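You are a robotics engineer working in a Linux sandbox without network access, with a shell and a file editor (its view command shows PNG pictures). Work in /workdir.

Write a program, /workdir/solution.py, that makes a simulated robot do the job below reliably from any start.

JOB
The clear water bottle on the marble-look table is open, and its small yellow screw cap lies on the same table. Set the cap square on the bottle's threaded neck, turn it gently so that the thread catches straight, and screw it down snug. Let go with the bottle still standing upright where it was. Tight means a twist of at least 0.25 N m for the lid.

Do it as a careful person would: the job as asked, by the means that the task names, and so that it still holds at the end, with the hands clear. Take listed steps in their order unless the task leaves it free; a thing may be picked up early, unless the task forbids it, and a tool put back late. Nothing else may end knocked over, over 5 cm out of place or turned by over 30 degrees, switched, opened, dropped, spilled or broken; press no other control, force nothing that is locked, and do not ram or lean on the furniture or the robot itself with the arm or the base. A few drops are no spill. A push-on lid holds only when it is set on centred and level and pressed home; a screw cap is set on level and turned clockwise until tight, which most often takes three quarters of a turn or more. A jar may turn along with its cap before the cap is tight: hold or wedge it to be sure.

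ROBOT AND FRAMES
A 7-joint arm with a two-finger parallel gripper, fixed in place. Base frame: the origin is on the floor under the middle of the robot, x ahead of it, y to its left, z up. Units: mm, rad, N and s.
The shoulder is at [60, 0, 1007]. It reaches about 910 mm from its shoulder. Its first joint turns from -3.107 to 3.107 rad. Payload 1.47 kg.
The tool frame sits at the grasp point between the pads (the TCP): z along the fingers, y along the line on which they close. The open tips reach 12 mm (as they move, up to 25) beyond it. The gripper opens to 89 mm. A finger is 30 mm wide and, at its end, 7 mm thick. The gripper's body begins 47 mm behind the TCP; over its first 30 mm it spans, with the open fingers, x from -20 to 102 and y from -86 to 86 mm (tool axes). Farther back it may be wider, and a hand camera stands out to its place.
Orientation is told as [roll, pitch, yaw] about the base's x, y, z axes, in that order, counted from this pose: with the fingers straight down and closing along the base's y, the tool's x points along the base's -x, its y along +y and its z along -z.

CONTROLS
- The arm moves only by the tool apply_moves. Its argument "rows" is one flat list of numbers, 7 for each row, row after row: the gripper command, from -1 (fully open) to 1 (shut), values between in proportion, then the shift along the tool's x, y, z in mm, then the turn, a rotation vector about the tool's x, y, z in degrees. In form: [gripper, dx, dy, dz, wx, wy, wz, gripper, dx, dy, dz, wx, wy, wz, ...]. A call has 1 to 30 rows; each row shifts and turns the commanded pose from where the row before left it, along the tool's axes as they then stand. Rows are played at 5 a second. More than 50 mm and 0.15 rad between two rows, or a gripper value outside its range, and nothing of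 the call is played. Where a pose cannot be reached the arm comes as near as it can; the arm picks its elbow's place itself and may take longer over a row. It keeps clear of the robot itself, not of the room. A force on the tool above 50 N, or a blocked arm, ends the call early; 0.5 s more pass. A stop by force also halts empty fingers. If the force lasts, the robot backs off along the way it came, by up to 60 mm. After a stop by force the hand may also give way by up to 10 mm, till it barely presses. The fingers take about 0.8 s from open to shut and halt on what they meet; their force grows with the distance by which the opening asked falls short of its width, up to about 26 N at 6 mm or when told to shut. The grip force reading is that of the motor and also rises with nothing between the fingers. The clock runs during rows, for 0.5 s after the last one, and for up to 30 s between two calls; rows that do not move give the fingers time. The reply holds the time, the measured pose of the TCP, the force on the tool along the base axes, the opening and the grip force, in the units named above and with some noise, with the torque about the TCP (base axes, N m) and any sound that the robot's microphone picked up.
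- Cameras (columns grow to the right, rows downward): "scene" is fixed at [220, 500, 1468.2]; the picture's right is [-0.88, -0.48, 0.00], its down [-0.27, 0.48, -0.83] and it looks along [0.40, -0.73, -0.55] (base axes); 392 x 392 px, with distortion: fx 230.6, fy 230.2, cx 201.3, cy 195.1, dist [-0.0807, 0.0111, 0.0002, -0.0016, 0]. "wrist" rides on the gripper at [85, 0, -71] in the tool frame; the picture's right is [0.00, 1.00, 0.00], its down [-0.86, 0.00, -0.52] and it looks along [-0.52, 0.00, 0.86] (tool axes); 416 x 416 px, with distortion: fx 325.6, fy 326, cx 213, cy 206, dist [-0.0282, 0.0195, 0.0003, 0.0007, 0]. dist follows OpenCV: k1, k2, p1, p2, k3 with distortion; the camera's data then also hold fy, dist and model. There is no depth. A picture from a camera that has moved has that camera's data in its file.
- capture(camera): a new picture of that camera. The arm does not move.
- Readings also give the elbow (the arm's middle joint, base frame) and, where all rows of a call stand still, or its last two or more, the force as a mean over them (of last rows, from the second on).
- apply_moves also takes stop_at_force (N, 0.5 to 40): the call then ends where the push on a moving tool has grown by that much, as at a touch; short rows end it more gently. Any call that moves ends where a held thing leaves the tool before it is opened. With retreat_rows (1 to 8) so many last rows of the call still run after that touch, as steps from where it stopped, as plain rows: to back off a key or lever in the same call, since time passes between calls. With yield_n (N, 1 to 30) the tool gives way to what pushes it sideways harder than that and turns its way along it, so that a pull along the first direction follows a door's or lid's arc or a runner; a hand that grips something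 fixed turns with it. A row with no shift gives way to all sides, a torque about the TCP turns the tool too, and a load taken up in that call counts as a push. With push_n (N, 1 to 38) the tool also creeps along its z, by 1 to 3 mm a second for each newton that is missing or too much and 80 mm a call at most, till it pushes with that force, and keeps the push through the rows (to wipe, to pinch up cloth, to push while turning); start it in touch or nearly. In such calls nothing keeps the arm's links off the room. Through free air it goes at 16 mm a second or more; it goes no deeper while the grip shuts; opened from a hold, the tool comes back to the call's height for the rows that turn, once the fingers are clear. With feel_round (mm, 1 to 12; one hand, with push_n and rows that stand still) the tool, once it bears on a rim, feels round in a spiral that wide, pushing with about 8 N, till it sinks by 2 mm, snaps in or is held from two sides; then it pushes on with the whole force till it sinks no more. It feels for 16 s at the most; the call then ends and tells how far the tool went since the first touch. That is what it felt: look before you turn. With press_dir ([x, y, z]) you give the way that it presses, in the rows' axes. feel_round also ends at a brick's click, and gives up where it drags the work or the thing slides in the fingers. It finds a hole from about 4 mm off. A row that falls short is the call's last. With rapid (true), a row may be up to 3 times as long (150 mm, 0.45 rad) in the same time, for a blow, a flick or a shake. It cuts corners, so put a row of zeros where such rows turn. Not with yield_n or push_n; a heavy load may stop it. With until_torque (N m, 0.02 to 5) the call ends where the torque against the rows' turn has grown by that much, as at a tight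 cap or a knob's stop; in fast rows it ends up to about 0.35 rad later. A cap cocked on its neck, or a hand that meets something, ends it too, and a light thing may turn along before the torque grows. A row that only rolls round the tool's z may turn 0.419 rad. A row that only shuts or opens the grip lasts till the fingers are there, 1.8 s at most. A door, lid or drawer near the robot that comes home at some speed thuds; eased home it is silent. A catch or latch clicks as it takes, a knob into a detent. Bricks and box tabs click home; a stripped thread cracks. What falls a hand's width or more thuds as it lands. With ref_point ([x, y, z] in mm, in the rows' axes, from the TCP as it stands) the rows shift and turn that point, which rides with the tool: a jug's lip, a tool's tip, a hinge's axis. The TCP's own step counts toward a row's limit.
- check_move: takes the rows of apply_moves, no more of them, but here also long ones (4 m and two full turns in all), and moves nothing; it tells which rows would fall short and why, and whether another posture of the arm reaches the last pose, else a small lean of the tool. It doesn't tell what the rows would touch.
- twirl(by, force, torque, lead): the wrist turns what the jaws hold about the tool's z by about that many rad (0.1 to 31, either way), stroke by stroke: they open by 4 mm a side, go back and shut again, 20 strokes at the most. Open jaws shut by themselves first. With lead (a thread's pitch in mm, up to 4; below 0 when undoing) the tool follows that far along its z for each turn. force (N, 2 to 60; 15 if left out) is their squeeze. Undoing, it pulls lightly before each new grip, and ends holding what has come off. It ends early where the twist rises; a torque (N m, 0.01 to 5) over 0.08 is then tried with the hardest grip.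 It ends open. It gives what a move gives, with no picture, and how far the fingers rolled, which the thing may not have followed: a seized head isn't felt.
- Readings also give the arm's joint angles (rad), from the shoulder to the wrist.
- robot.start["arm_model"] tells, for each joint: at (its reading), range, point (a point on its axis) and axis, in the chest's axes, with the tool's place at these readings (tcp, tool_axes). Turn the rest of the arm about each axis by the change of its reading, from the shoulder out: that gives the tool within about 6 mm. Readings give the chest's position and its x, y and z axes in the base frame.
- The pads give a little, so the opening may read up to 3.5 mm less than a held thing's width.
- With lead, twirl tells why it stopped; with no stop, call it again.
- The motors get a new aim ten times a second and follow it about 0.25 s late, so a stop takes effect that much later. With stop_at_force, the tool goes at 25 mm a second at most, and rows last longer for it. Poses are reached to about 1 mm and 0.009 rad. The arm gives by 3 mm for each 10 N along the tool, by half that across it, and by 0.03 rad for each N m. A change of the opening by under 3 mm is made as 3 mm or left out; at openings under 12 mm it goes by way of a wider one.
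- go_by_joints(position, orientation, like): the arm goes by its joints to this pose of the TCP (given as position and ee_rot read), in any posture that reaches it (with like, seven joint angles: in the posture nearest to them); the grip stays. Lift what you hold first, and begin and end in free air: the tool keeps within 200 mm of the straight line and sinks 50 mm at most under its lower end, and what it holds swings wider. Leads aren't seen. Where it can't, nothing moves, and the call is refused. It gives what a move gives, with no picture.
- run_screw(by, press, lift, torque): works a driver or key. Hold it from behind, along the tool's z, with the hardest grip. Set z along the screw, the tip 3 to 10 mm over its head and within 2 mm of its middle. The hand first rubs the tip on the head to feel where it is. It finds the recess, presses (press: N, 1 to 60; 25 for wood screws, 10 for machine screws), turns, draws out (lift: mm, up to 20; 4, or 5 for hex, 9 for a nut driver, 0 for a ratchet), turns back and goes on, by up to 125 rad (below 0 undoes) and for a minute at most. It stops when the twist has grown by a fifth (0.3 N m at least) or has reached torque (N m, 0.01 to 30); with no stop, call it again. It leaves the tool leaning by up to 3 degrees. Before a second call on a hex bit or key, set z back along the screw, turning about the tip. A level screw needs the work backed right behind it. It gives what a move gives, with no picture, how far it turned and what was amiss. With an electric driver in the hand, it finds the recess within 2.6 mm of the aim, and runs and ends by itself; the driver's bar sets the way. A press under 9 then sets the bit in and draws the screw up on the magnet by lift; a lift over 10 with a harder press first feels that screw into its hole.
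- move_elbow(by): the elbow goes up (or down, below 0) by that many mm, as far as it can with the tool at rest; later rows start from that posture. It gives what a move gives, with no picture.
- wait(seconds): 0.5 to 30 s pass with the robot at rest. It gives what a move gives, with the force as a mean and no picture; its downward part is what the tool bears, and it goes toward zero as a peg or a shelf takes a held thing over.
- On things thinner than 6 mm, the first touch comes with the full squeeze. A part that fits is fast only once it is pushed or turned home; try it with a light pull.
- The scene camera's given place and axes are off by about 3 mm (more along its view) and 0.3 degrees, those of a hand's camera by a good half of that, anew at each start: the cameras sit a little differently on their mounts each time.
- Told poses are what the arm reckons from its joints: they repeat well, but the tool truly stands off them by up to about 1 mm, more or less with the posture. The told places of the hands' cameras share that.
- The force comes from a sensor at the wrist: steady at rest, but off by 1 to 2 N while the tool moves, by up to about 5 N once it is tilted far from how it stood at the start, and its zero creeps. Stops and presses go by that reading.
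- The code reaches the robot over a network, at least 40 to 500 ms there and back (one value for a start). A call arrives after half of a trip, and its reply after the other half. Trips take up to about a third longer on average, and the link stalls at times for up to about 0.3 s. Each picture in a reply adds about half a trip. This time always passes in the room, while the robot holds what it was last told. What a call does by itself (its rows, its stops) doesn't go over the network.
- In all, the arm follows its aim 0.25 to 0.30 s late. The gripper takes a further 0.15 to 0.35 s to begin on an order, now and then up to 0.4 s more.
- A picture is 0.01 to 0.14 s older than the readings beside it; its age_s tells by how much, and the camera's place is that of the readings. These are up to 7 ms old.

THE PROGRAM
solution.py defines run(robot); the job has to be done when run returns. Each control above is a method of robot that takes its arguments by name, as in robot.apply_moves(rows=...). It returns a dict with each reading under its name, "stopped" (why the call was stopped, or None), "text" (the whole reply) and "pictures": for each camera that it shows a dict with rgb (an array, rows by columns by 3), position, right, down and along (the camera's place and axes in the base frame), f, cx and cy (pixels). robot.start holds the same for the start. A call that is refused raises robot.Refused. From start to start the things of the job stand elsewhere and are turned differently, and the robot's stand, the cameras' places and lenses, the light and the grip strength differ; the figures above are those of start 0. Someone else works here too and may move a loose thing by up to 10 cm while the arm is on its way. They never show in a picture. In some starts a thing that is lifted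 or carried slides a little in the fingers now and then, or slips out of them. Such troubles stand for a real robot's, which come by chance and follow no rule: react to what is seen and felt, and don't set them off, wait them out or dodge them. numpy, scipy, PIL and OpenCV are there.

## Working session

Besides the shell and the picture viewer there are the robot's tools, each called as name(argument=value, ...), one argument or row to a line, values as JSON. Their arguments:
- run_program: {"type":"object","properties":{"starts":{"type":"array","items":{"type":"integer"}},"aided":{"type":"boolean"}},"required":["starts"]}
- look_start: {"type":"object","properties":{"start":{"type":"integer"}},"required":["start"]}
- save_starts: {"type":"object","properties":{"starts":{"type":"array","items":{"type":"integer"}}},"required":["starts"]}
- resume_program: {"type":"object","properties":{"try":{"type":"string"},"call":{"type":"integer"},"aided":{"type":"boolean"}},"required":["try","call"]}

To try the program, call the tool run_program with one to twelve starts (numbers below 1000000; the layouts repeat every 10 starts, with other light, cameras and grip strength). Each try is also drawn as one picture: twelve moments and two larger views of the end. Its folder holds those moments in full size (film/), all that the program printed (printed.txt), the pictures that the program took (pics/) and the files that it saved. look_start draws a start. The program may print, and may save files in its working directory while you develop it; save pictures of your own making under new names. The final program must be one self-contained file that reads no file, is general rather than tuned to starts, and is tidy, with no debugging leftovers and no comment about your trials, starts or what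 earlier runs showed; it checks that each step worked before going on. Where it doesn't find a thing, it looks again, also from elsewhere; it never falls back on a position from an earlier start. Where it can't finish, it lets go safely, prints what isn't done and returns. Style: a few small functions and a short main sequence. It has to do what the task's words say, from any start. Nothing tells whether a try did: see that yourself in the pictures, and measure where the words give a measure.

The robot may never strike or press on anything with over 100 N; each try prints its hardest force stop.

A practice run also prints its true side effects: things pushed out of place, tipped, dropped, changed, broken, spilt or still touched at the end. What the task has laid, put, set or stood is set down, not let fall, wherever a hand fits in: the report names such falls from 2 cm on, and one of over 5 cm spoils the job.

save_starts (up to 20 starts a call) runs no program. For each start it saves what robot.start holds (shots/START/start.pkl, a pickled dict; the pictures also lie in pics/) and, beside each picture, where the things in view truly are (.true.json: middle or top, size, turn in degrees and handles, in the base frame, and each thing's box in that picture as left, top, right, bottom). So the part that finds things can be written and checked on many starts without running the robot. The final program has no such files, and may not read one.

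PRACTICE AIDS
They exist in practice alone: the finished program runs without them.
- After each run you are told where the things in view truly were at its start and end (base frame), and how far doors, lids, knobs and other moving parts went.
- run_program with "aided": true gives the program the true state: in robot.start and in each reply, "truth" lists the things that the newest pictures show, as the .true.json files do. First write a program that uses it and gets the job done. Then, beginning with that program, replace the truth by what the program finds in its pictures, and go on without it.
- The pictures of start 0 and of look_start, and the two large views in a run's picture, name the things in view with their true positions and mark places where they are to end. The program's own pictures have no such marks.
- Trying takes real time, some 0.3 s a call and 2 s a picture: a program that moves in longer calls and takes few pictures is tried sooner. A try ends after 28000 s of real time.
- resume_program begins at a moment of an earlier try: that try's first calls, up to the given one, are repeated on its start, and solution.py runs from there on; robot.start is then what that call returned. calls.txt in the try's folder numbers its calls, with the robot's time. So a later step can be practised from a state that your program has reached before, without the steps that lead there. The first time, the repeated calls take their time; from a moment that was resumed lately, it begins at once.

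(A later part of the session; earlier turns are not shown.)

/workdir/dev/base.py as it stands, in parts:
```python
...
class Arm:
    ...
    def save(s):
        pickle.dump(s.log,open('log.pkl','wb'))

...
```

View /workdir/dev/sheet_wrist.png

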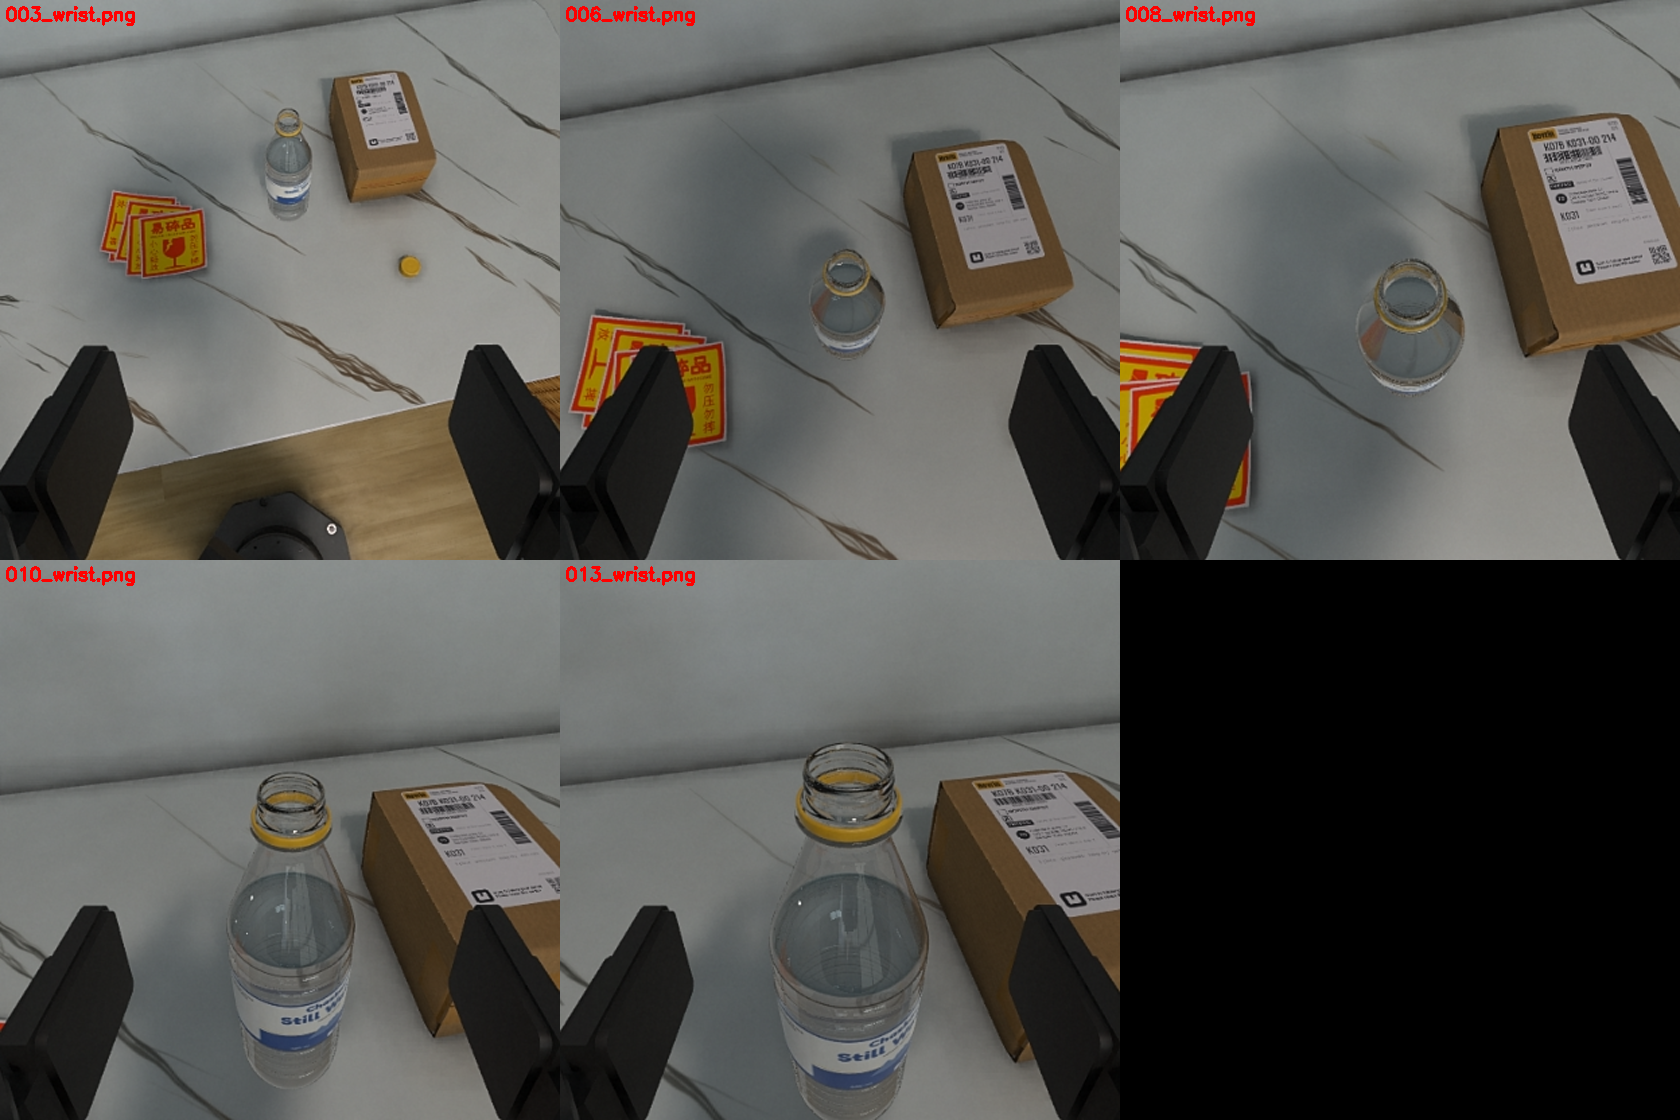

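```bash
cd /workdir; ls; ls dev runs shots | head -100; cat dev/base.py
```

```text
dev
pics
runs
shots
solution.py
start0
dev:
base.py
e1.py
e10.py
e11.py
e12.py
e13.py
e2.py
e3.py
e4.py
e5.py
e6.py
e7.py
e8.py
e9.py
hand.py
m_scene0.png
m_scene1.png
m_wrist0.png
m_wrist1.png
mont.py
s1.py
sheet.py
sheet_scene.png
sheet_wrist.png
z.png

runs:
002_start2
003_start2
004_start2
005_start2
006_start2
007_start2
008_start2
009_start2
010_start2
011_start2
012_start1
013_start1
014_start1
015_start1
016_start1
017_start11

shots:
0
1
10
11
12
13
14
15
16
17
18
19
2
3
4
5
6
7
8
9
import numpy as np, cv2, pickle
from scipy.spatial.transform import Rotation as Rot
DOWN=np.diag([-1.,1.,-1.])
def rot_of(r): return Rot.from_euler('xyz',r['ee_rot']).as_matrix()@DOWN
def upright(yaw): return Rot.from_euler('z',yaw).as_matrix()@DOWN
class Arm:
    def __init__(s,robot):
        s.robot=robot; s.r=robot.start; s.grip=-1.; s.log=[]
        s.keep('start',s.r)
    def keep(s,tag,r):
        if 'position' in r: s.r=r
        s.log.append((tag,r,s.r))
        known=('chest','elbow','joint','time','position','ee_rot','wrist_','grip')
        extra=' '.join(l for l in r['text'].split('\n') if not l.startswith(known))
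        if 'position' in r:
            print(len(s.log)-1,tag,r['time'],r['position'],r['ee_rot'],'F',r['wrist_force'],'T',r['wrist_torque'],'w',r['grip_width'],r['gripper_force'],extra,'STOP '+str(r['stopped']) if r['stopped'] else '')
        if r.get('truth') and getattr(s,'tell',0):
            print('      ',[(t['name'][:5],t['centre'],t['yaw'],t['tilt']) for t in r['truth'] if t['name'] in('lid','water bottle')])
        return r
    @property
    def pos(s): return np.array(s.r['position'],float)
    @property
    def R(s): return rot_of(s.r)
    @property
    def yaw(s): return s.r['ee_rot'][2]
    def rows(s,p,dyaw=0,step=40,turn=0.14,R1=None):
        p0,R0=s.pos,s.R
        if R1 is None: R1=upright(s.yaw+dyaw)
        Rz=lambda a: Rot.from_euler('z',a).as_matrix()
        rest=Rot.from_matrix(R0.T@Rz(-dyaw)@R1).as_rotvec()
        n=int(max(1,np.ceil(np.linalg.norm(p-p0)/step),np.ceil((abs(dyaw)+np.linalg.norm(rest))/turn)))
        out=[];Rp=R0
        for k in range(1,n+1):
            Rk=Rz(dyaw*k/n)@R0@Rot.from_rotvec(rest*k/n).as_matrix()
            out.append([s.grip,*(Rp.T@(p-p0)/n),*np.degrees(Rot.from_matrix(Rp.T@Rk).as_rotvec())]);Rp=Rk
        return out
    def play(s,rows,tag='play',**kw):
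        for i in range(0,len(rows),30):
            r=s.keep(tag,s.robot.apply_moves(rows=[float(v) for row in rows[i:i+30] for v in row],**kw))
            if r['stopped']: break
        return r
    def go(s,p,dyaw=0,step=40,tag='go',R1=None,**kw):
        p=np.array(p,float)
        print('   aim',np.round(p,1),round(s.yaw+dyaw,3))
        return s.play(s.rows(p,dyaw,step,R1=R1),tag,**kw)
    def look(s,cam='wrist',tag='look'):
        return s.keep(tag,s.robot.capture(camera=cam))
    def save(s):
        pickle.dump(s.log,open('log.pkl','wb'))

def grip_for(w): return 1-2*w/89.
def truth(r,name): return [t for t in r['truth'] if t['name']==name][0]
def cop(r):
    F=np.array(r['wrist_force']);T=np.array(r['wrist_torque']);h=(r['position'][2]-880)/1000
    N=F[2]+5
    return np.round(1000*np.array([-(T[1]+h*F[0]),T[0]-h*F[1]])/N,1)
def row(a,shift=(0,0,0),turn=(0,0,0)):
    return [a.grip,*(a.R.T@np.array(shift,float)),*np.degrees(a.R.T@np.array(turn,float))]
def tilt(a):
    return np.cross(a.R[:,2],[0,0,-1.])
def Rz(a): return Rot.from_euler('z',a).as_matrix()
def lean_R(heading,lean):
    # tool x (camera side) points along heading, fingers lean that way too
    return Rz(heading)@Rot.from_euler('y',-lean).as_matrix()@np.diag([1.,-1.,-1.])
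def seat_point(lean):
    s,c=np.sin(lean),np.cos(lean)
    d=15 if lean==0 else 4
    return np.array([-15,0,24.5])+d*np.array([c,0,s])+2*np.array([-s,0,c])
def heading(a): return np.arctan2(a.R[1,1],a.R[0,1])+np.pi/2
def wrap(x): return (x+np.pi)%(2*np.pi)-np.pi
def goB(a,B,head,lean,step=40,tag='go',**kw):
    R1=lean_R(head,lean)
    return a.go(np.array(B,float)-R1@seat_point(lean),wrap(head-heading(a)),step=step,R1=R1,tag=tag,**kw)
def euler_of(R): return Rot.from_matrix(R@DOWN).as_euler('xyz')
```

```bash
cd /workdir; cat dev/e13.py; cat dev/hand.py; cat dev/sheet.py; ls runs/017_start11 runs/017_start11/pics; cat shots/0/pics/*wrist.true.json | head -80
```

```text
def run(robot):
    a=Arm(robot)
    b=np.array(robot.start['truth'][0]['centre'],float)
    az=np.arctan2(b[1],b[0]-60)
    a.go([a.pos[0],a.pos[1],1300])
    u=np.array([np.cos(az),np.sin(az),0]); S=np.array([60,0,0.])
    R1=lean_R(az,np.radians(50))
    a.keep('joints',robot.go_by_joints(position=list(S+380*u+[0,0,1400]),orientation=list(euler_of(R1)),like=[az,-0.8,0,1.5,0,1.1,0]))
    print(a.r['joint angles'])
    a.look()
    for L,r,z in [(50,620,1250),(50,665,1150),(80,640,1090),(80,670,1060)]:
        a.go(S+r*u+[0,0,z],R1=lean_R(az,np.radians(L)))
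        print(a.r['joint angles'],a.r['elbow'])
        a.look()
    a.look('scene')
    a.save()
import pickle,cv2,numpy as np
from PIL import Image
def proj(p,X):
    d=np.atleast_2d(X)-p['position']
    c=np.stack([d@p['right'],d@p['down'],d@p['along']],1)
    K=np.array([[p['f'],0,p['cx']],[0,p['fy'],p['cy']],[0,0,1]])
    return cv2.projectPoints(c,np.zeros(3),np.zeros(3),K,np.array(p['dist']))[0][:,0]
a=[]
for i in [0,1,7,10,11,17]:
    d=pickle.load(open(f'shots/{i}/start.pkl','rb'));p=d['pictures']['scene']
    T=np.array(d['position']);D=np.diag([-1,1,-1])
    c=proj(p,T+[0,0,100])[0].astype(int)
    im=cv2.copyMakeBorder(p['rgb'],100,100,100,100,0)
    S=3.5
    im=cv2.resize(im[c[1]+25:c[1]+175,c[0]+25:c[0]+175],None,fx=S,fy=S,interpolation=cv2.INTER_CUBIC)
    im=np.clip(255*(im/255.)**0.6,0,255).astype(np.uint8)
    for x in [-100,-50,0,50,100,150]:
        for z in [0,-50,-100,-150,-200,-250]:
            u=(proj(p,T+D@[x,0,z])[0]-c+75.5)*S
            cv2.circle(im,tuple(u.astype(int)),2,(255,0,0) if x else (0,255,0),-1)
    u=(proj(p,T+D@[85,0,-71])[0]-c+75.5)*S; cv2.circle(im,tuple(u.astype(int)),3,(0,255,255),-1)
    a.append(im)
Image.fromarray(np.vstack([np.hstack(a[:3]),np.hstack(a[3:])])).save('dev/z.png')
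import sys,glob,numpy as np,cv2
from PIL import Image
d,cam=sys.argv[1:3]; cols=int(sys.argv[3]) if len(sys.argv)>3 else 3; sz=int(sys.argv[4]) if len(sys.argv)>4 else 520
fs=sorted(glob.glob(f'{d}/pics/*{cam}.png'))
if len(sys.argv)>5: fs=eval('fs['+sys.argv[5]+']')
ims=[]
for f in fs:
    im=cv2.resize(np.array(Image.open(f).convert('RGB')),(sz,sz),interpolation=cv2.INTER_CUBIC)
    cv2.putText(im,f.split('/')[-1],(5,20),0,0.6,(255,0,0),2); ims.append(im)
while len(ims)%cols: ims.append(np.zeros_like(ims[0]))
Image.fromarray(np.vstack([np.hstack(ims[k:k+cols]) for k in range(0,len(ims),cols)])).save(f'dev/sheet_{cam}.png')
runs/017_start11:
calls.txt
film
film.png
log.pkl
pics
printed.txt
solution.py

runs/017_start11/pics:
000_scene.json
000_scene.png
000_wrist.json
000_wrist.png
003_wrist.json
003_wrist.png
006_wrist.json
006_wrist.png
008_wrist.json
008_wrist.png
010_wrist.json
010_wrist.png
013_wrist.json
013_wrist.png
014_scene.json
014_scene.png
{"time_s": 0.0, "things": [{"name": "water bottle", "centre": [469.0, 229.0, 986.0], "size": [64.0, 64.0, 213.0], "yaw": -107.0, "tilt": 0, "foot_top_z": [880.0, 1093.0], "box": [413, 134, 428, 174]}]}
```

```bash
cd /workdir; cat runs/017_start11/printed.txt | cut -c1-300; python dev/sheet.py runs/017_start11 wrist 3 560; cat runs/017_start11/pics/013_wrist.json
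```

```text
0 start 0.0 [250.5, 322.4, 1225.9] [0.0, 0.0, 0.0] F [0.0, 0.0, 0.0] T [0.0, 0.0, 0.0] w 88.7 0.1  
   aim [ 250.5  322.4 1300. ] 0.0
1 go 1.1 [250.6, 322.2, 1300.4] [0.002, -0.002, -0.002] F [0.0, 0.3, 0.5] T [-0.04, -0.01, 0.0] w 88.7 0.0  
2 joints 4.6 [378.5, 207.4, 1399.7] [0.0, 0.873, -2.56] F [0.1, -0.2, -1.6] T [0.14, -0.15, 0.04] w 88.7 0.2  
[0.548, -0.621, 0.012, 1.721, 0.023, 1.169, -0.017]
   aim [ 579.6  338.3 1250. ] -2.56
4 go 8.0 [580.0, 337.5, 1249.5] [0.0, 0.871, -2.571] F [0.3, -0.5, -1.7] T [0.18, -0.13, 0.07] w 88.7 0.0  
[0.527, -0.063, 0.047, 1.719, -0.002, 0.613, 0.007] [88.0, 18.9, 1303.2]
   aim [ 617.3  362.9 1150. ] -2.571
6 go 10.3 [617.4, 362.9, 1150.5] [0.0, 0.871, -2.562] F [0.3, -0.3, -1.9] T [0.16, -0.16, 0.06] w 88.7 0.0  
[0.524, 0.091, 0.056, 1.826, -0.005, 0.356, 0.0] [126.9, 41.8, 1294.2]
   aim [ 596.3  349.2 1090. ] -2.562
8 go 12.9 [596.1, 349.3, 1089.5] [-0.002, 1.398, -2.563] F [0.9, -1.1, -3.0] T [0.3, -0.35, 0.2] w 88.7 0.0  
[0.503, 0.216, 0.082, 2.272, 0.009, -0.745, -0.023] [158.1, 59.1, 1282.1]
   aim [ 621.5  365.6 1060. ] -2.563
10 go 14.8 [622.0, 364.9, 1061.0] [0.002, 1.398, -2.569] F [0.8, -0.9, -2.7] T [0.27, -0.31, 0.16] w 88.7 0.0  
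[0.517, 0.361, 0.079, 2.162, 0.033, -0.78, -0.047] [189.9, 79.1, 1263.1]
{"position": [575.6, 335.8, 1157.9], "right": [0.5414, -0.8408, -0.0007], "down": [-0.5532, -0.3557, -0.7533], "along": [0.6331, 0.4082, -0.6576], "f": 325.6, "cx": 213.0, "cy": 206.0, "fy": 326.0, "dist": [-0.0282, 0.0195, 0.0003, 0.0007, 0], "model": "radial", "age_s": 0.038}
```

View /workdir/dev/sheet_wrist.png

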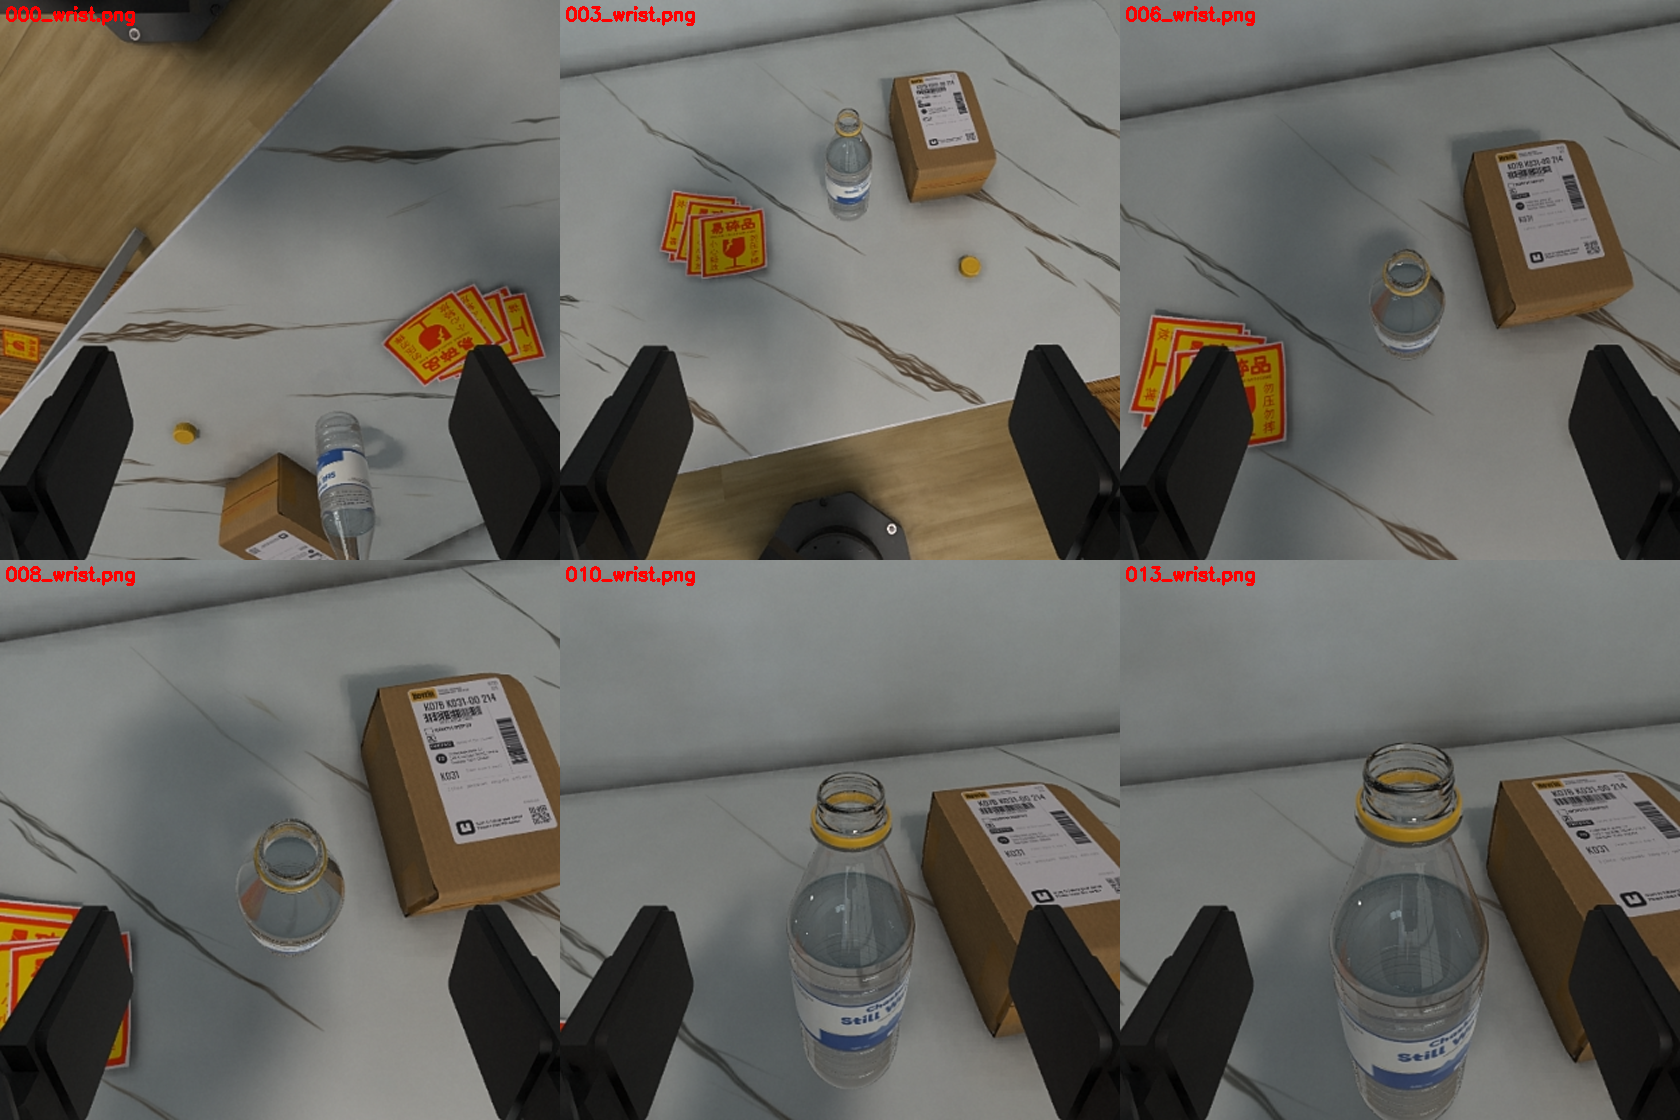

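```bash
cd /workdir; cat > dev/v1.py <<'E'
import pickle,numpy as np,glob,json
for i in range(20):
    d=pickle.load(open(f'shots/{i}/start.pkl','rb'));p=d['pictures']['scene']
    c=np.array(p['position']);a=np.array(p['along']);h=c+a*(880-c[2])/a[2]
    sh=d['arm_model']
    T={t['name']:t for f in glob.glob(f'shots/{i}/pics/*.true.json') for t in json.load(open(f))['things']}
    print(i,d['position'],d['ee_rot'],'aim',h[:2].round(),round(np.arctan2(h[1],h[0]-60),2),{k[:6]:(v['centre'][:2]) for k,v in T.items() if 'stick' not in k and 'label' not in k})
print(d['arm_model']); print(d.keys()); print(d['text'])
E
python dev/v1.py; for r in runs/0*; do echo $r $(ls $r/pics | grep -c wrist.png); done
```

```text
0 [379.4, -97.9, 1260.4] [0.0, 0.0, 0.0] aim [ 649. -277.] -0.44 {'water ': [469.0, 229.0]}
1 [356.4, -4.6, 1239.8] [-0.001, 0.0, 0.0] aim [1006. -282.] -0.29 {'water ': [662.0, 392.0]}
2 [339.2, 117.4, 1259.7] [0.0, -0.002, 0.002] aim [484. 156.] 0.35 {'water ': [401.0, 223.0]}
3 [312.3, 72.0, 1268.6] [0.003, -0.002, 0.002] aim [409. 169.] 0.45 {'water ': [542.0, 268.0]}
4 [318.6, -31.7, 1268.1] [-0.002, 0.0, 0.002] aim [440. 206.] 0.5 {'water ': [481.0, 366.0]}
5 [373.0, 15.0, 1255.6] [-0.003, -0.002, 0.0] aim [499. 265.] 0.54 {'water ': [575.0, 494.0]}
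6 [310.3, 238.7, 1264.2] [0.0, 0.0, 0.002] aim [359. 234.] 0.66 {'water ': [339.0, 410.0]}
7 [82.2, 357.9, 1234.4] [0.0, 0.0, 0.0] aim [1091. -522.] -0.47 {'water ': [559.0, 482.0]}
8 [218.7, 324.7, 1277.0] [0.002, 0.001, -0.003] aim [451. 170.] 0.41 {'water ': [515.0, 374.0]}
9 [280.8, 153.8, 1314.1] [0.0, 0.0, 0.0] aim [352. 108.] 0.35 {'water ': [337.0, 221.0]}
10 [316.9, -45.4, 1303.3] [0.0, -0.002, -0.002] aim [ 382. -293.] -0.74 {'water ': [469.0, 229.0]}
11 [250.5, 322.4, 1225.9] [0.0, 0.0, 0.0] aim [ 430. -335.] -0.74 {'water ': [662.0, 392.0]}
12 [169.6, 271.6, 1261.8] [0.0, 0.0, 0.002] aim [371. 106.] 0.33 {'water ': [401.0, 223.0]}
13 [310.3, 238.7, 1263.2] [0.0, 0.0, 0.0] aim [485. 185.] 0.41 {'water ': [542.0, 268.0]}
14 [283.5, 221.4, 1238.7] [0.0, 0.002, 0.0] aim [446. 235.] 0.55 {'water ': [481.0, 366.0]}
15 [66.8, 313.3, 1296.2] [0.0, 0.0, 0.002] aim [289. 418.] 1.07 {'water ': [575.0, 494.0]}
16 [296.9, 121.3, 1244.4] [0.0, 0.0, 0.0] aim [370. 214.] 0.6 {'water ': [339.0, 410.0]}
17 [366.6, 250.9, 1203.8] [0.0, 0.0, 0.0] aim [812. 326.] 0.41 {'water ': [559.0, 482.0], 'lid': [601.0, 177.0], 'white ': [433.0, 540.0]}
18 [264.9, 379.5, 1203.9] [0.0, 0.0, 0.0] aim [442. 144.] 0.36 {'water ': [515.0, 374.0], 'white ': [467.0, 534.0]}
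19 [320.3, -17.4, 1282.5] [-0.001, 0.0, 0.0] aim [369. 215.] 0.61 {'water ': [336.0, 221.0]}
{'at': [1.20375, -0.6442, -0.54681, 1.46503, -0.40038, 2.20767, -2.63632], 'range': [[-3.05433, 3.05433], [-2.02458, 2.05949], [-3.05433, 3.05433], [-0.05236, 3.15905], [-3.05433, 3.05433], [-1.65806, 3.10669], [-3.05433, 3.05433]], 'point': [[60.0, 0.0, 0.0], [60.0, 0.0, 0.0], [-3.1, -164.2, 234.3], [35.2, -140.6, 261.2], [253.6, -54.1, 522.2], [253.6, -54.1, 522.2], [320.2, -17.5, 425.2]], 'axis': [[0.0, 0.0, 1.0], [-0.9334, 0.3588, 0.0], [-0.2155, -0.5605, 0.7996], [-0.6481, 0.6946, 0.3123], [0.7036, 0.3893, 0.5944], [-0.4832, 0.8755, -0.0013], [0.0004, -0.0013, -1.0]], 'slides': [False, False, False, False, False, False, False], 'tcp': [320.3, -17.7, 275.4], 'tool_axes': [[-1.0, 0.0009, -0.0004], [0.0009, 1.0, -0.0013], [0.0004, -0.0013, -1.0]]}
dict_keys(['stopped', 'text', 'time', 'position', 'ee_rot', 'wrist_force', 'wrist_torque', 'grip_width', 'gripper_force', 'joint angles', 'elbow', 'chest position', 'chest axes', 'pictures', 'arm_model'])
time: 0.0
position: [320.3, -17.4, 1282.5]
ee_rot: [-0.001, 0.0, 0.0]
wrist_force: [0.0, 0.0, 0.0]
wrist_torque: [0.0, 0.0, 0.0]
grip_width: 88.9
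gripper_force: 0.0
joint angles: [1.204, -0.644, -0.546, 1.464, -0.4, 2.208, -2.637]
elbow: [35.0, -140.9, 1267.9]
chest position: [-0.0, -0.0, 1007.0]
chest axes: [[1.0, 0.0004, 0.0], [-0.0004, 1.0, 0.0], [0.0, 0.0, 1.0]]
runs/002_start2 1
runs/003_start2 2
runs/004_start2 7
runs/005_start2 9
runs/006_start2 1
runs/007_start2 1
runs/008_start2 0
runs/009_start2 3
runs/010_start2 1
runs/011_start2 0
runs/012_start1 1
runs/013_start1 2
runs/014_start1 7
runs/015_start1 0
runs/016_start1 0
runs/017_start11 6ls: cannot access 'runs/008_start2/pics': No such file or directory
ls: cannot access 'runs/011_start2/pics': No such file or directory
ls: cannot access 'runs/015_start1/pics': No such file or directory
ls: cannot access 'runs/016_start1/pics': No such file or directory
```

```bash
cd /workdir; cut -c1-170 runs/005_start2/printed.txt | head -50; python dev/sheet.py runs/005_start2 wrist 3 560
```

```text
0 start 0.0 [339.2, 117.4, 1259.7] [0.0, -0.002, 0.002] F [0.0, 0.0, 0.0] T [0.0, 0.0, 0.0] w 88.8 0.0  
   aim [ 500.  200. 1250.] 0.002
1 go 2.6 [500.2, 199.7, 1250.3] [0.0, -0.002, 0.002] F [0.1, -0.1, -0.1] T [0.01, 0.01, 0.0] w 88.8 0.0  
   aim [ 601.  177. 1150.] -1.769
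3 go 7.0 [599.9, 176.4, 1150.5] [0.004, -0.004, -1.773] F [0.0, 0.1, -0.2] T [-0.01, 0.0, 0.01] w 54.8 0.0  
       [('water', [401.0, 223.0, 986.0], -176.0, 0), ('lid', [601.0, 177.0, 886.0], -45.0, 0)]
   aim [601. 177. 960.] -1.773
4 go 9.8 [601.2, 178.6, 959.4] [-0.006, -0.002, -1.772] F [0.0, -0.1, -0.1] T [0.0, 0.0, 0.0] w 54.8 0.1  
       [('water', [401.0, 223.0, 986.0], -176.0, 0), ('lid', [601.0, 177.0, 886.0], -45.0, 0)]
       [('water', [401.0, 223.0, 986.0], -176.0, 0), ('lid', [601.0, 177.0, 886.0], -45.0, 0)]
   aim [601. 177. 907.] -1.772
6 go 12.2 [601.0, 176.7, 906.8] [0.002, 0.009, -1.771] F [0.1, -0.1, -0.1] T [0.02, -0.01, 0.0] w 54.8 0.2  
       [('water', [401.0, 223.0, 986.0], -176.0, 0), ('lid', [601.0, 177.0, 886.0], -45.0, 0)]
       [('water', [401.0, 223.0, 986.0], -176.0, 0), ('lid', [601.0, 177.0, 886.0], -45.0, 0)]
8 shut 15.1 [601.1, 177.1, 907.2] [0.002, 0.009, -1.771] F [0.1, 0.0, 0.0] T [0.01, -0.01, -0.01] w 31.2 28.3 mean force: [0.11, -0.04, -0.01] 
       [('water', [401.0, 223.0, 986.0], -176.0, 0), ('lid', [601.0, 177.0, 887.0], -45.0, 0)]
       [('water', [401.0, 223.0, 986.0], -176.0, 0), ('lid', [601.0, 177.0, 887.0], -45.0, 0)]
   aim [ 601.  177. 1160.] -1.771
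10 go 18.9 [601.1, 177.1, 1160.0] [-0.003, 0.0, -1.77] F [0.1, 0.0, -0.3] T [0.02, 0.02, 0.0] w 31.2 27.9  
       [('water', [401.0, 223.0, 986.0], -176.0, 0), ('lid', [601.0, 177.0, 1139.0], -45.0, 1)]
       [('water', [401.0, 223.0, 986.0], -176.0, 0), ('lid', [601.0, 177.0, 1139.0], -45.0, 1)]
   aim [ 401.  223. 1160.] 0.0
12 go 23.1 [401.0, 223.5, 1160.6] [-0.002, -0.005, 0.0] F [0.2, -0.3, -0.2] T [0.05, 0.03, 0.0] w 31.2 27.6  
       [('water', [401.0, 223.0, 986.0], -176.0, 0), ('lid', [401.0, 224.0, 1140.0], 56.0, 1)]
   aim [ 401.  223. 1126.] 0.0
13 go 24.7 [401.3, 222.7, 1125.5] [-0.005, 0.009, -0.002] F [0.1, -0.1, -0.2] T [0.02, 0.02, 0.0] w 31.2 28.2  
       [('water', [401.0, 223.0, 986.0], -176.0, 0), ('lid', [402.0, 223.0, 1105.0], 56.0, 0)]
       [('water', [401.0, 223.0, 986.0], -176.0, 0), ('lid', [402.0, 222.0, 1105.0], 56.0, 0)]
       [('water', [401.0, 223.0, 986.0], -176.0, 0), ('lid', [402.0, 222.0, 1105.0], 56.0, 0)]
   aim [ 401.  223. 1100.] -0.002
16 touch 28.0 [401.5, 223.1, 1120.3] [0.004, 0.002, -0.002] F [-0.1, -0.1, -0.3] T [0.03, 0.0, 0.0] w 31.2 27.3 stopped in row 5: the force on the tool changed by as much
       [('water', [401.0, 223.0, 986.0], -176.0, 0), ('lid', [402.0, 223.0, 1099.0], 56.0, 0)]
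       [('water', [401.0, 223.0, 986.0], -176.0, 0), ('lid', [402.0, 223.0, 1100.0], 56.0, 0)]
18 turn 30.4 [400.8, 222.9, 1113.9] [-0.004, 0.003, -0.487] F [-0.2, -0.8, 1.7] T [0.02, 0.08, 0.01] w 31.2 27.9  
       [('water', [401.0, 222.0, 987.0], -180.0, 0), ('lid', [401.0, 223.0, 1093.0], 28.0, 0)]
19 turn 32.2 [400.7, 223.3, 1113.7] [-0.003, 0.005, -0.977] F [-0.7, -0.1, 3.3] T [0.0, 0.13, 0.04] w 31.2 27.9  
       [('water', [400.0, 223.0, 987.0], 174.0, 0), ('lid', [401.0, 223.0, 1093.0], 0.0, 0)]
20 turn 34.0 [401.0, 223.1, 1113.4] [-0.004, 0.005, -1.464] F [-0.8, 0.1, 3.0] T [0.04, 0.01, 0.03] w 31.2 28.0  
       [('water', [401.0, 223.0, 987.0], 172.0, 0), ('lid', [401.0, 223.0, 1093.0], -28.0, 0)]
21 turn 35.7 [401.1, 223.3, 1113.1] [-0.001, 0.003, -1.953] F [-0.6, 0.6, 3.1] T [0.08, -0.03, 0.03] w 31.2 28.3  
       [('water', [401.0, 224.0, 987.0], 169.0, 0), ('lid', [401.0, 223.0, 1092.0], -56.0, 0)]
22 turn 37.5 [401.2, 222.6, 1112.8] [-0.002, 0.003, -2.445] F [0.5, 0.7, 3.1] T [0.02, -0.03, 0.03] w 31.2 28.1  
       [('water', [401.0, 223.0, 987.0], 166.0, 0), ('lid', [401.0, 222.0, 1092.0], -84.0, 0)]
23 turn 39.3 [400.8, 222.7, 1112.5] [0.002, 0.003, -2.935] F [0.7, 0.5, 3.0] T [-0.03, -0.1, 0.03] w 31.2 28.0  
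       [('water', [401.0, 223.0, 987.0], 165.0, 0), ('lid', [401.0, 223.0, 1092.0], -112.0, 0)]
24 turn 41.1 [401.3, 222.8, 1112.2] [0.004, 0.001, 2.861] F [0.1, 0.4, 3.2] T [-0.08, 0.01, 0.04] w 31.2 27.9  
       [('water', [402.0, 223.0, 987.0], 164.0, 0), ('lid', [401.0, 223.0, 1091.0], -140.0, 0)]
25 turn 42.9 [401.2, 222.3, 1112.1] [0.003, 0.002, 2.374] F [0.3, -0.6, 3.3] T [-0.18, 0.08, 0.03] w 31.2 27.7  
       [('water', [402.0, 223.0, 987.0], 161.0, 0), ('lid', [401.0, 222.0, 1091.0], -168.0, 1)]
26 turn 44.6 [401.2, 222.3, 1111.8] [0.007, 0.002, 1.887] F [-0.1, 0.2, 4.1] T [-0.06, 0.29, 0.02] w 31.2 28.3  
```

View /workdir/dev/sheet_wrist.png

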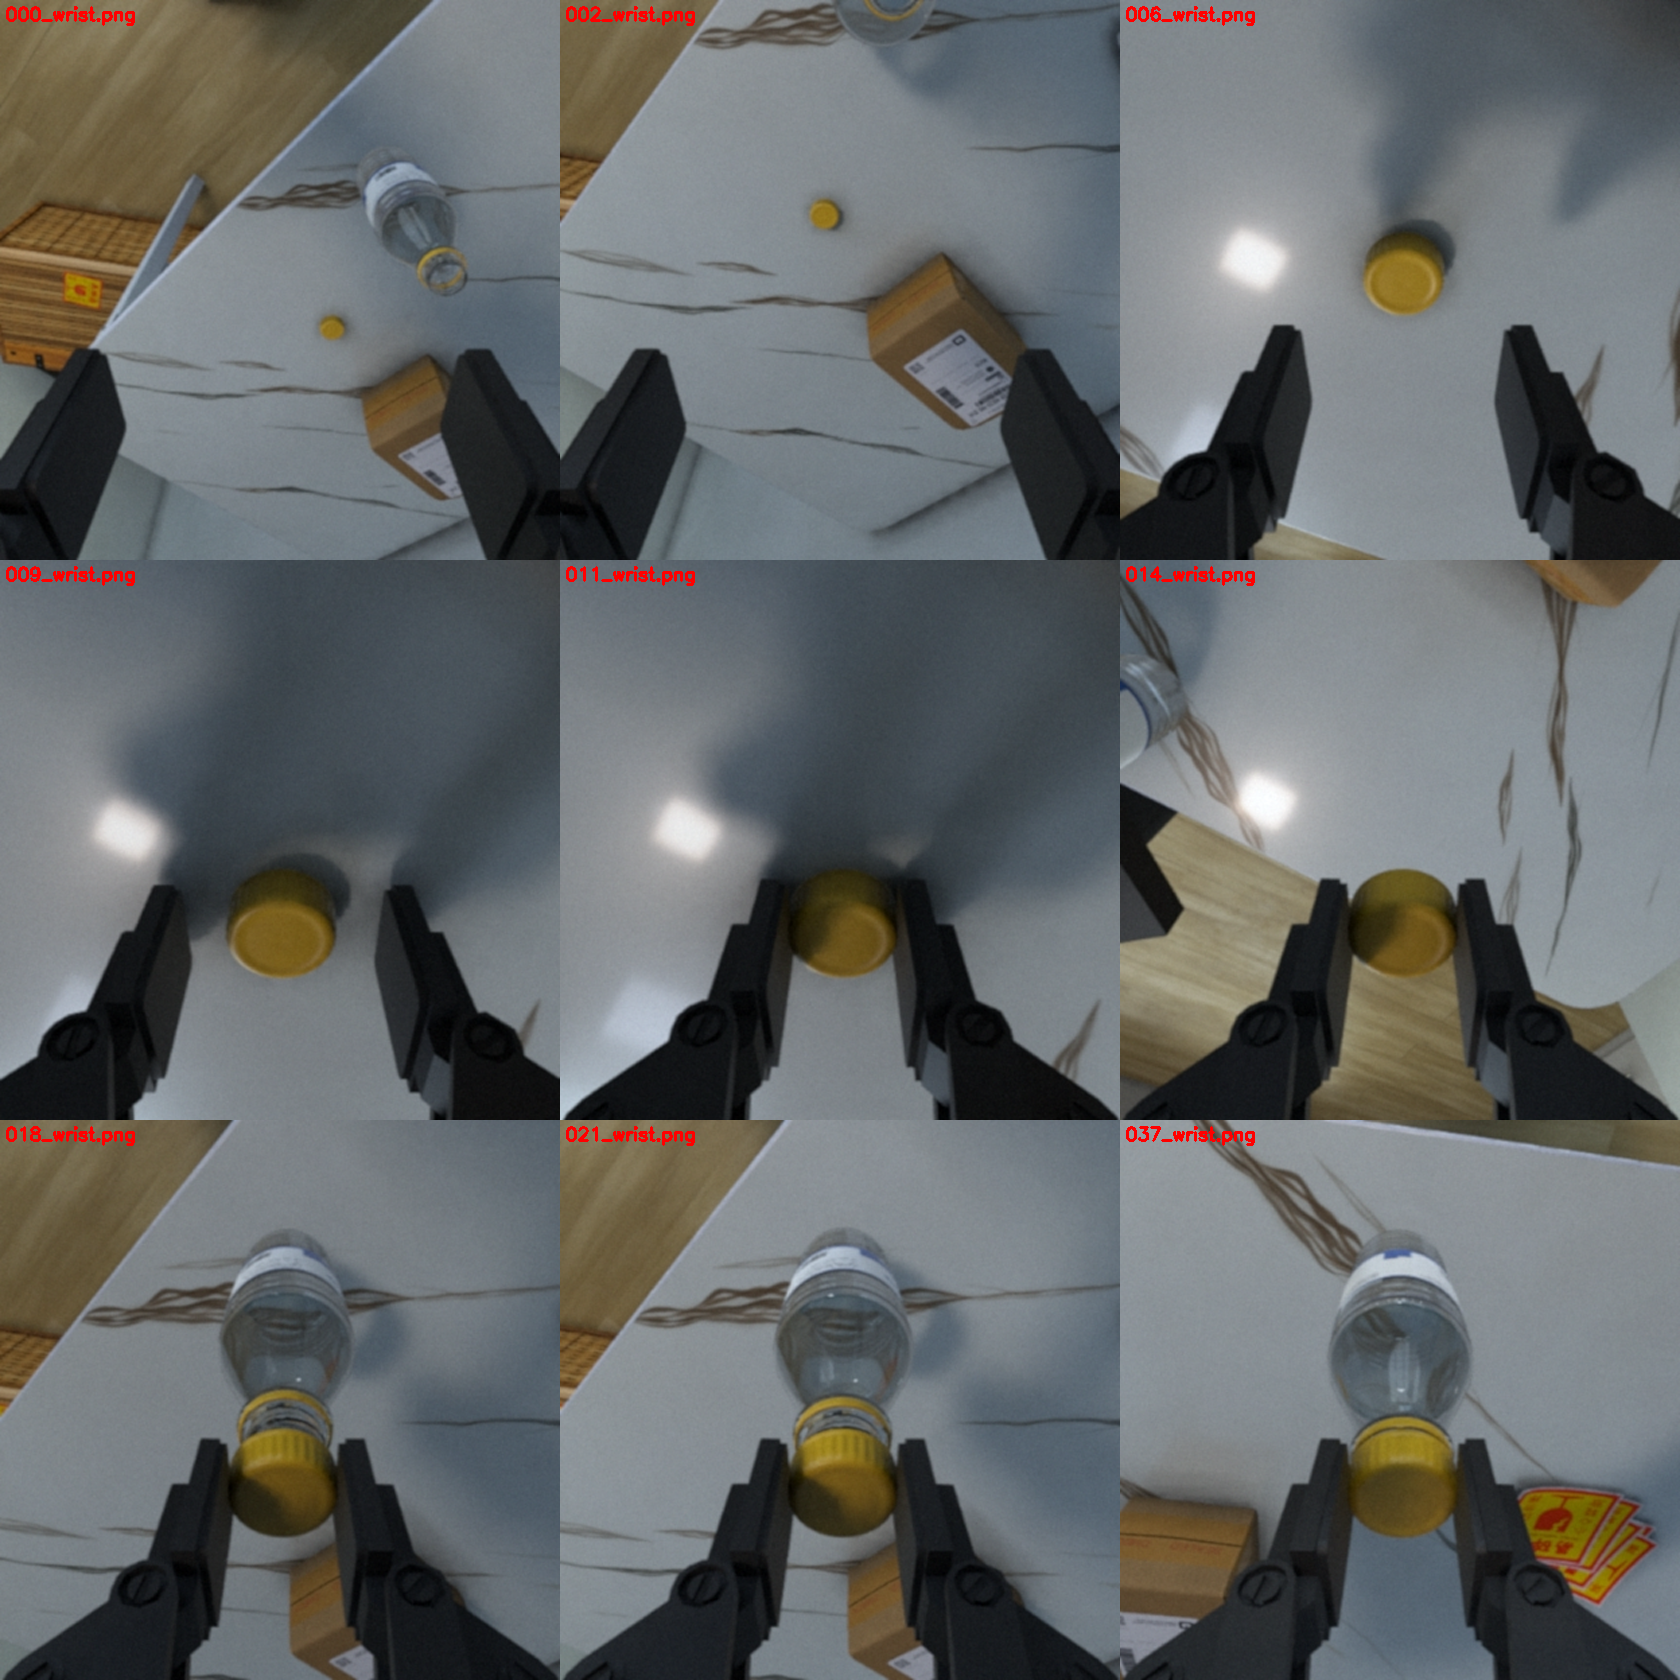

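```bash
cd /workdir; cat > dev/v2.py <<'E'
import pickle,numpy as np,cv2
from PIL import Image
def proj(p,X):
    d=np.atleast_2d(X)-p['position']
    c=np.stack([d@p['right'],d@p['down'],d@p['along']],1)
    K=np.array([[p['f'],0,p['cx']],[0,p['fy'],p['cy']],[0,0,1]])
    return cv2.projectPoints(c,np.zeros(3),np.zeros(3),K,np.array(p['dist']))[0][:,0]
def pics(run): return [r['pictures']['wrist'] for t,r,s in pickle.load(open(run+'/log.pkl','rb')) if r.get('pictures') and 'wrist' in r['pictures']]
out=[]
for p,c in [(pics('runs/017_start11')[5],(662,392)),(pics('runs/017_start11')[4],(662,392))]+[(q,(401,223)) for q in pics('runs/005_start2')[6:9]]+[(pics('runs/017_start11')[3],(662,392))]:
    u=proj(p,[*c,1080])[0].astype(int);S=5;W=58
    im=cv2.resize(p['rgb'][u[1]-W:u[1]+W,u[0]-W:u[0]+W],None,fx=S,fy=S,interpolation=cv2.INTER_CUBIC)
    im=np.clip(255*(im/255.)**0.7,0,255).astype(np.uint8)
    a=np.linspace(0,2*np.pi,40)
    for z,R,col in [(1093,14,(255,0,0)),(1080,16,(0,255,0)),(1076,16,(0,0,255)),(1060,16,(255,0,255))]:
        for q in (proj(p,np.c_[c[0]+R*np.cos(a),c[1]+R*np.sin(a),a*0+z])-u+W+.5)*S: cv2.circle(im,tuple(q.astype(int)),1,col,-1)
    out.append(im)
Image.fromarray(np.vstack([np.hstack(out[:3]),np.hstack(out[3:])])).save('dev/z.png')
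E
python dev/v2.py
```

```text
(no output)
```

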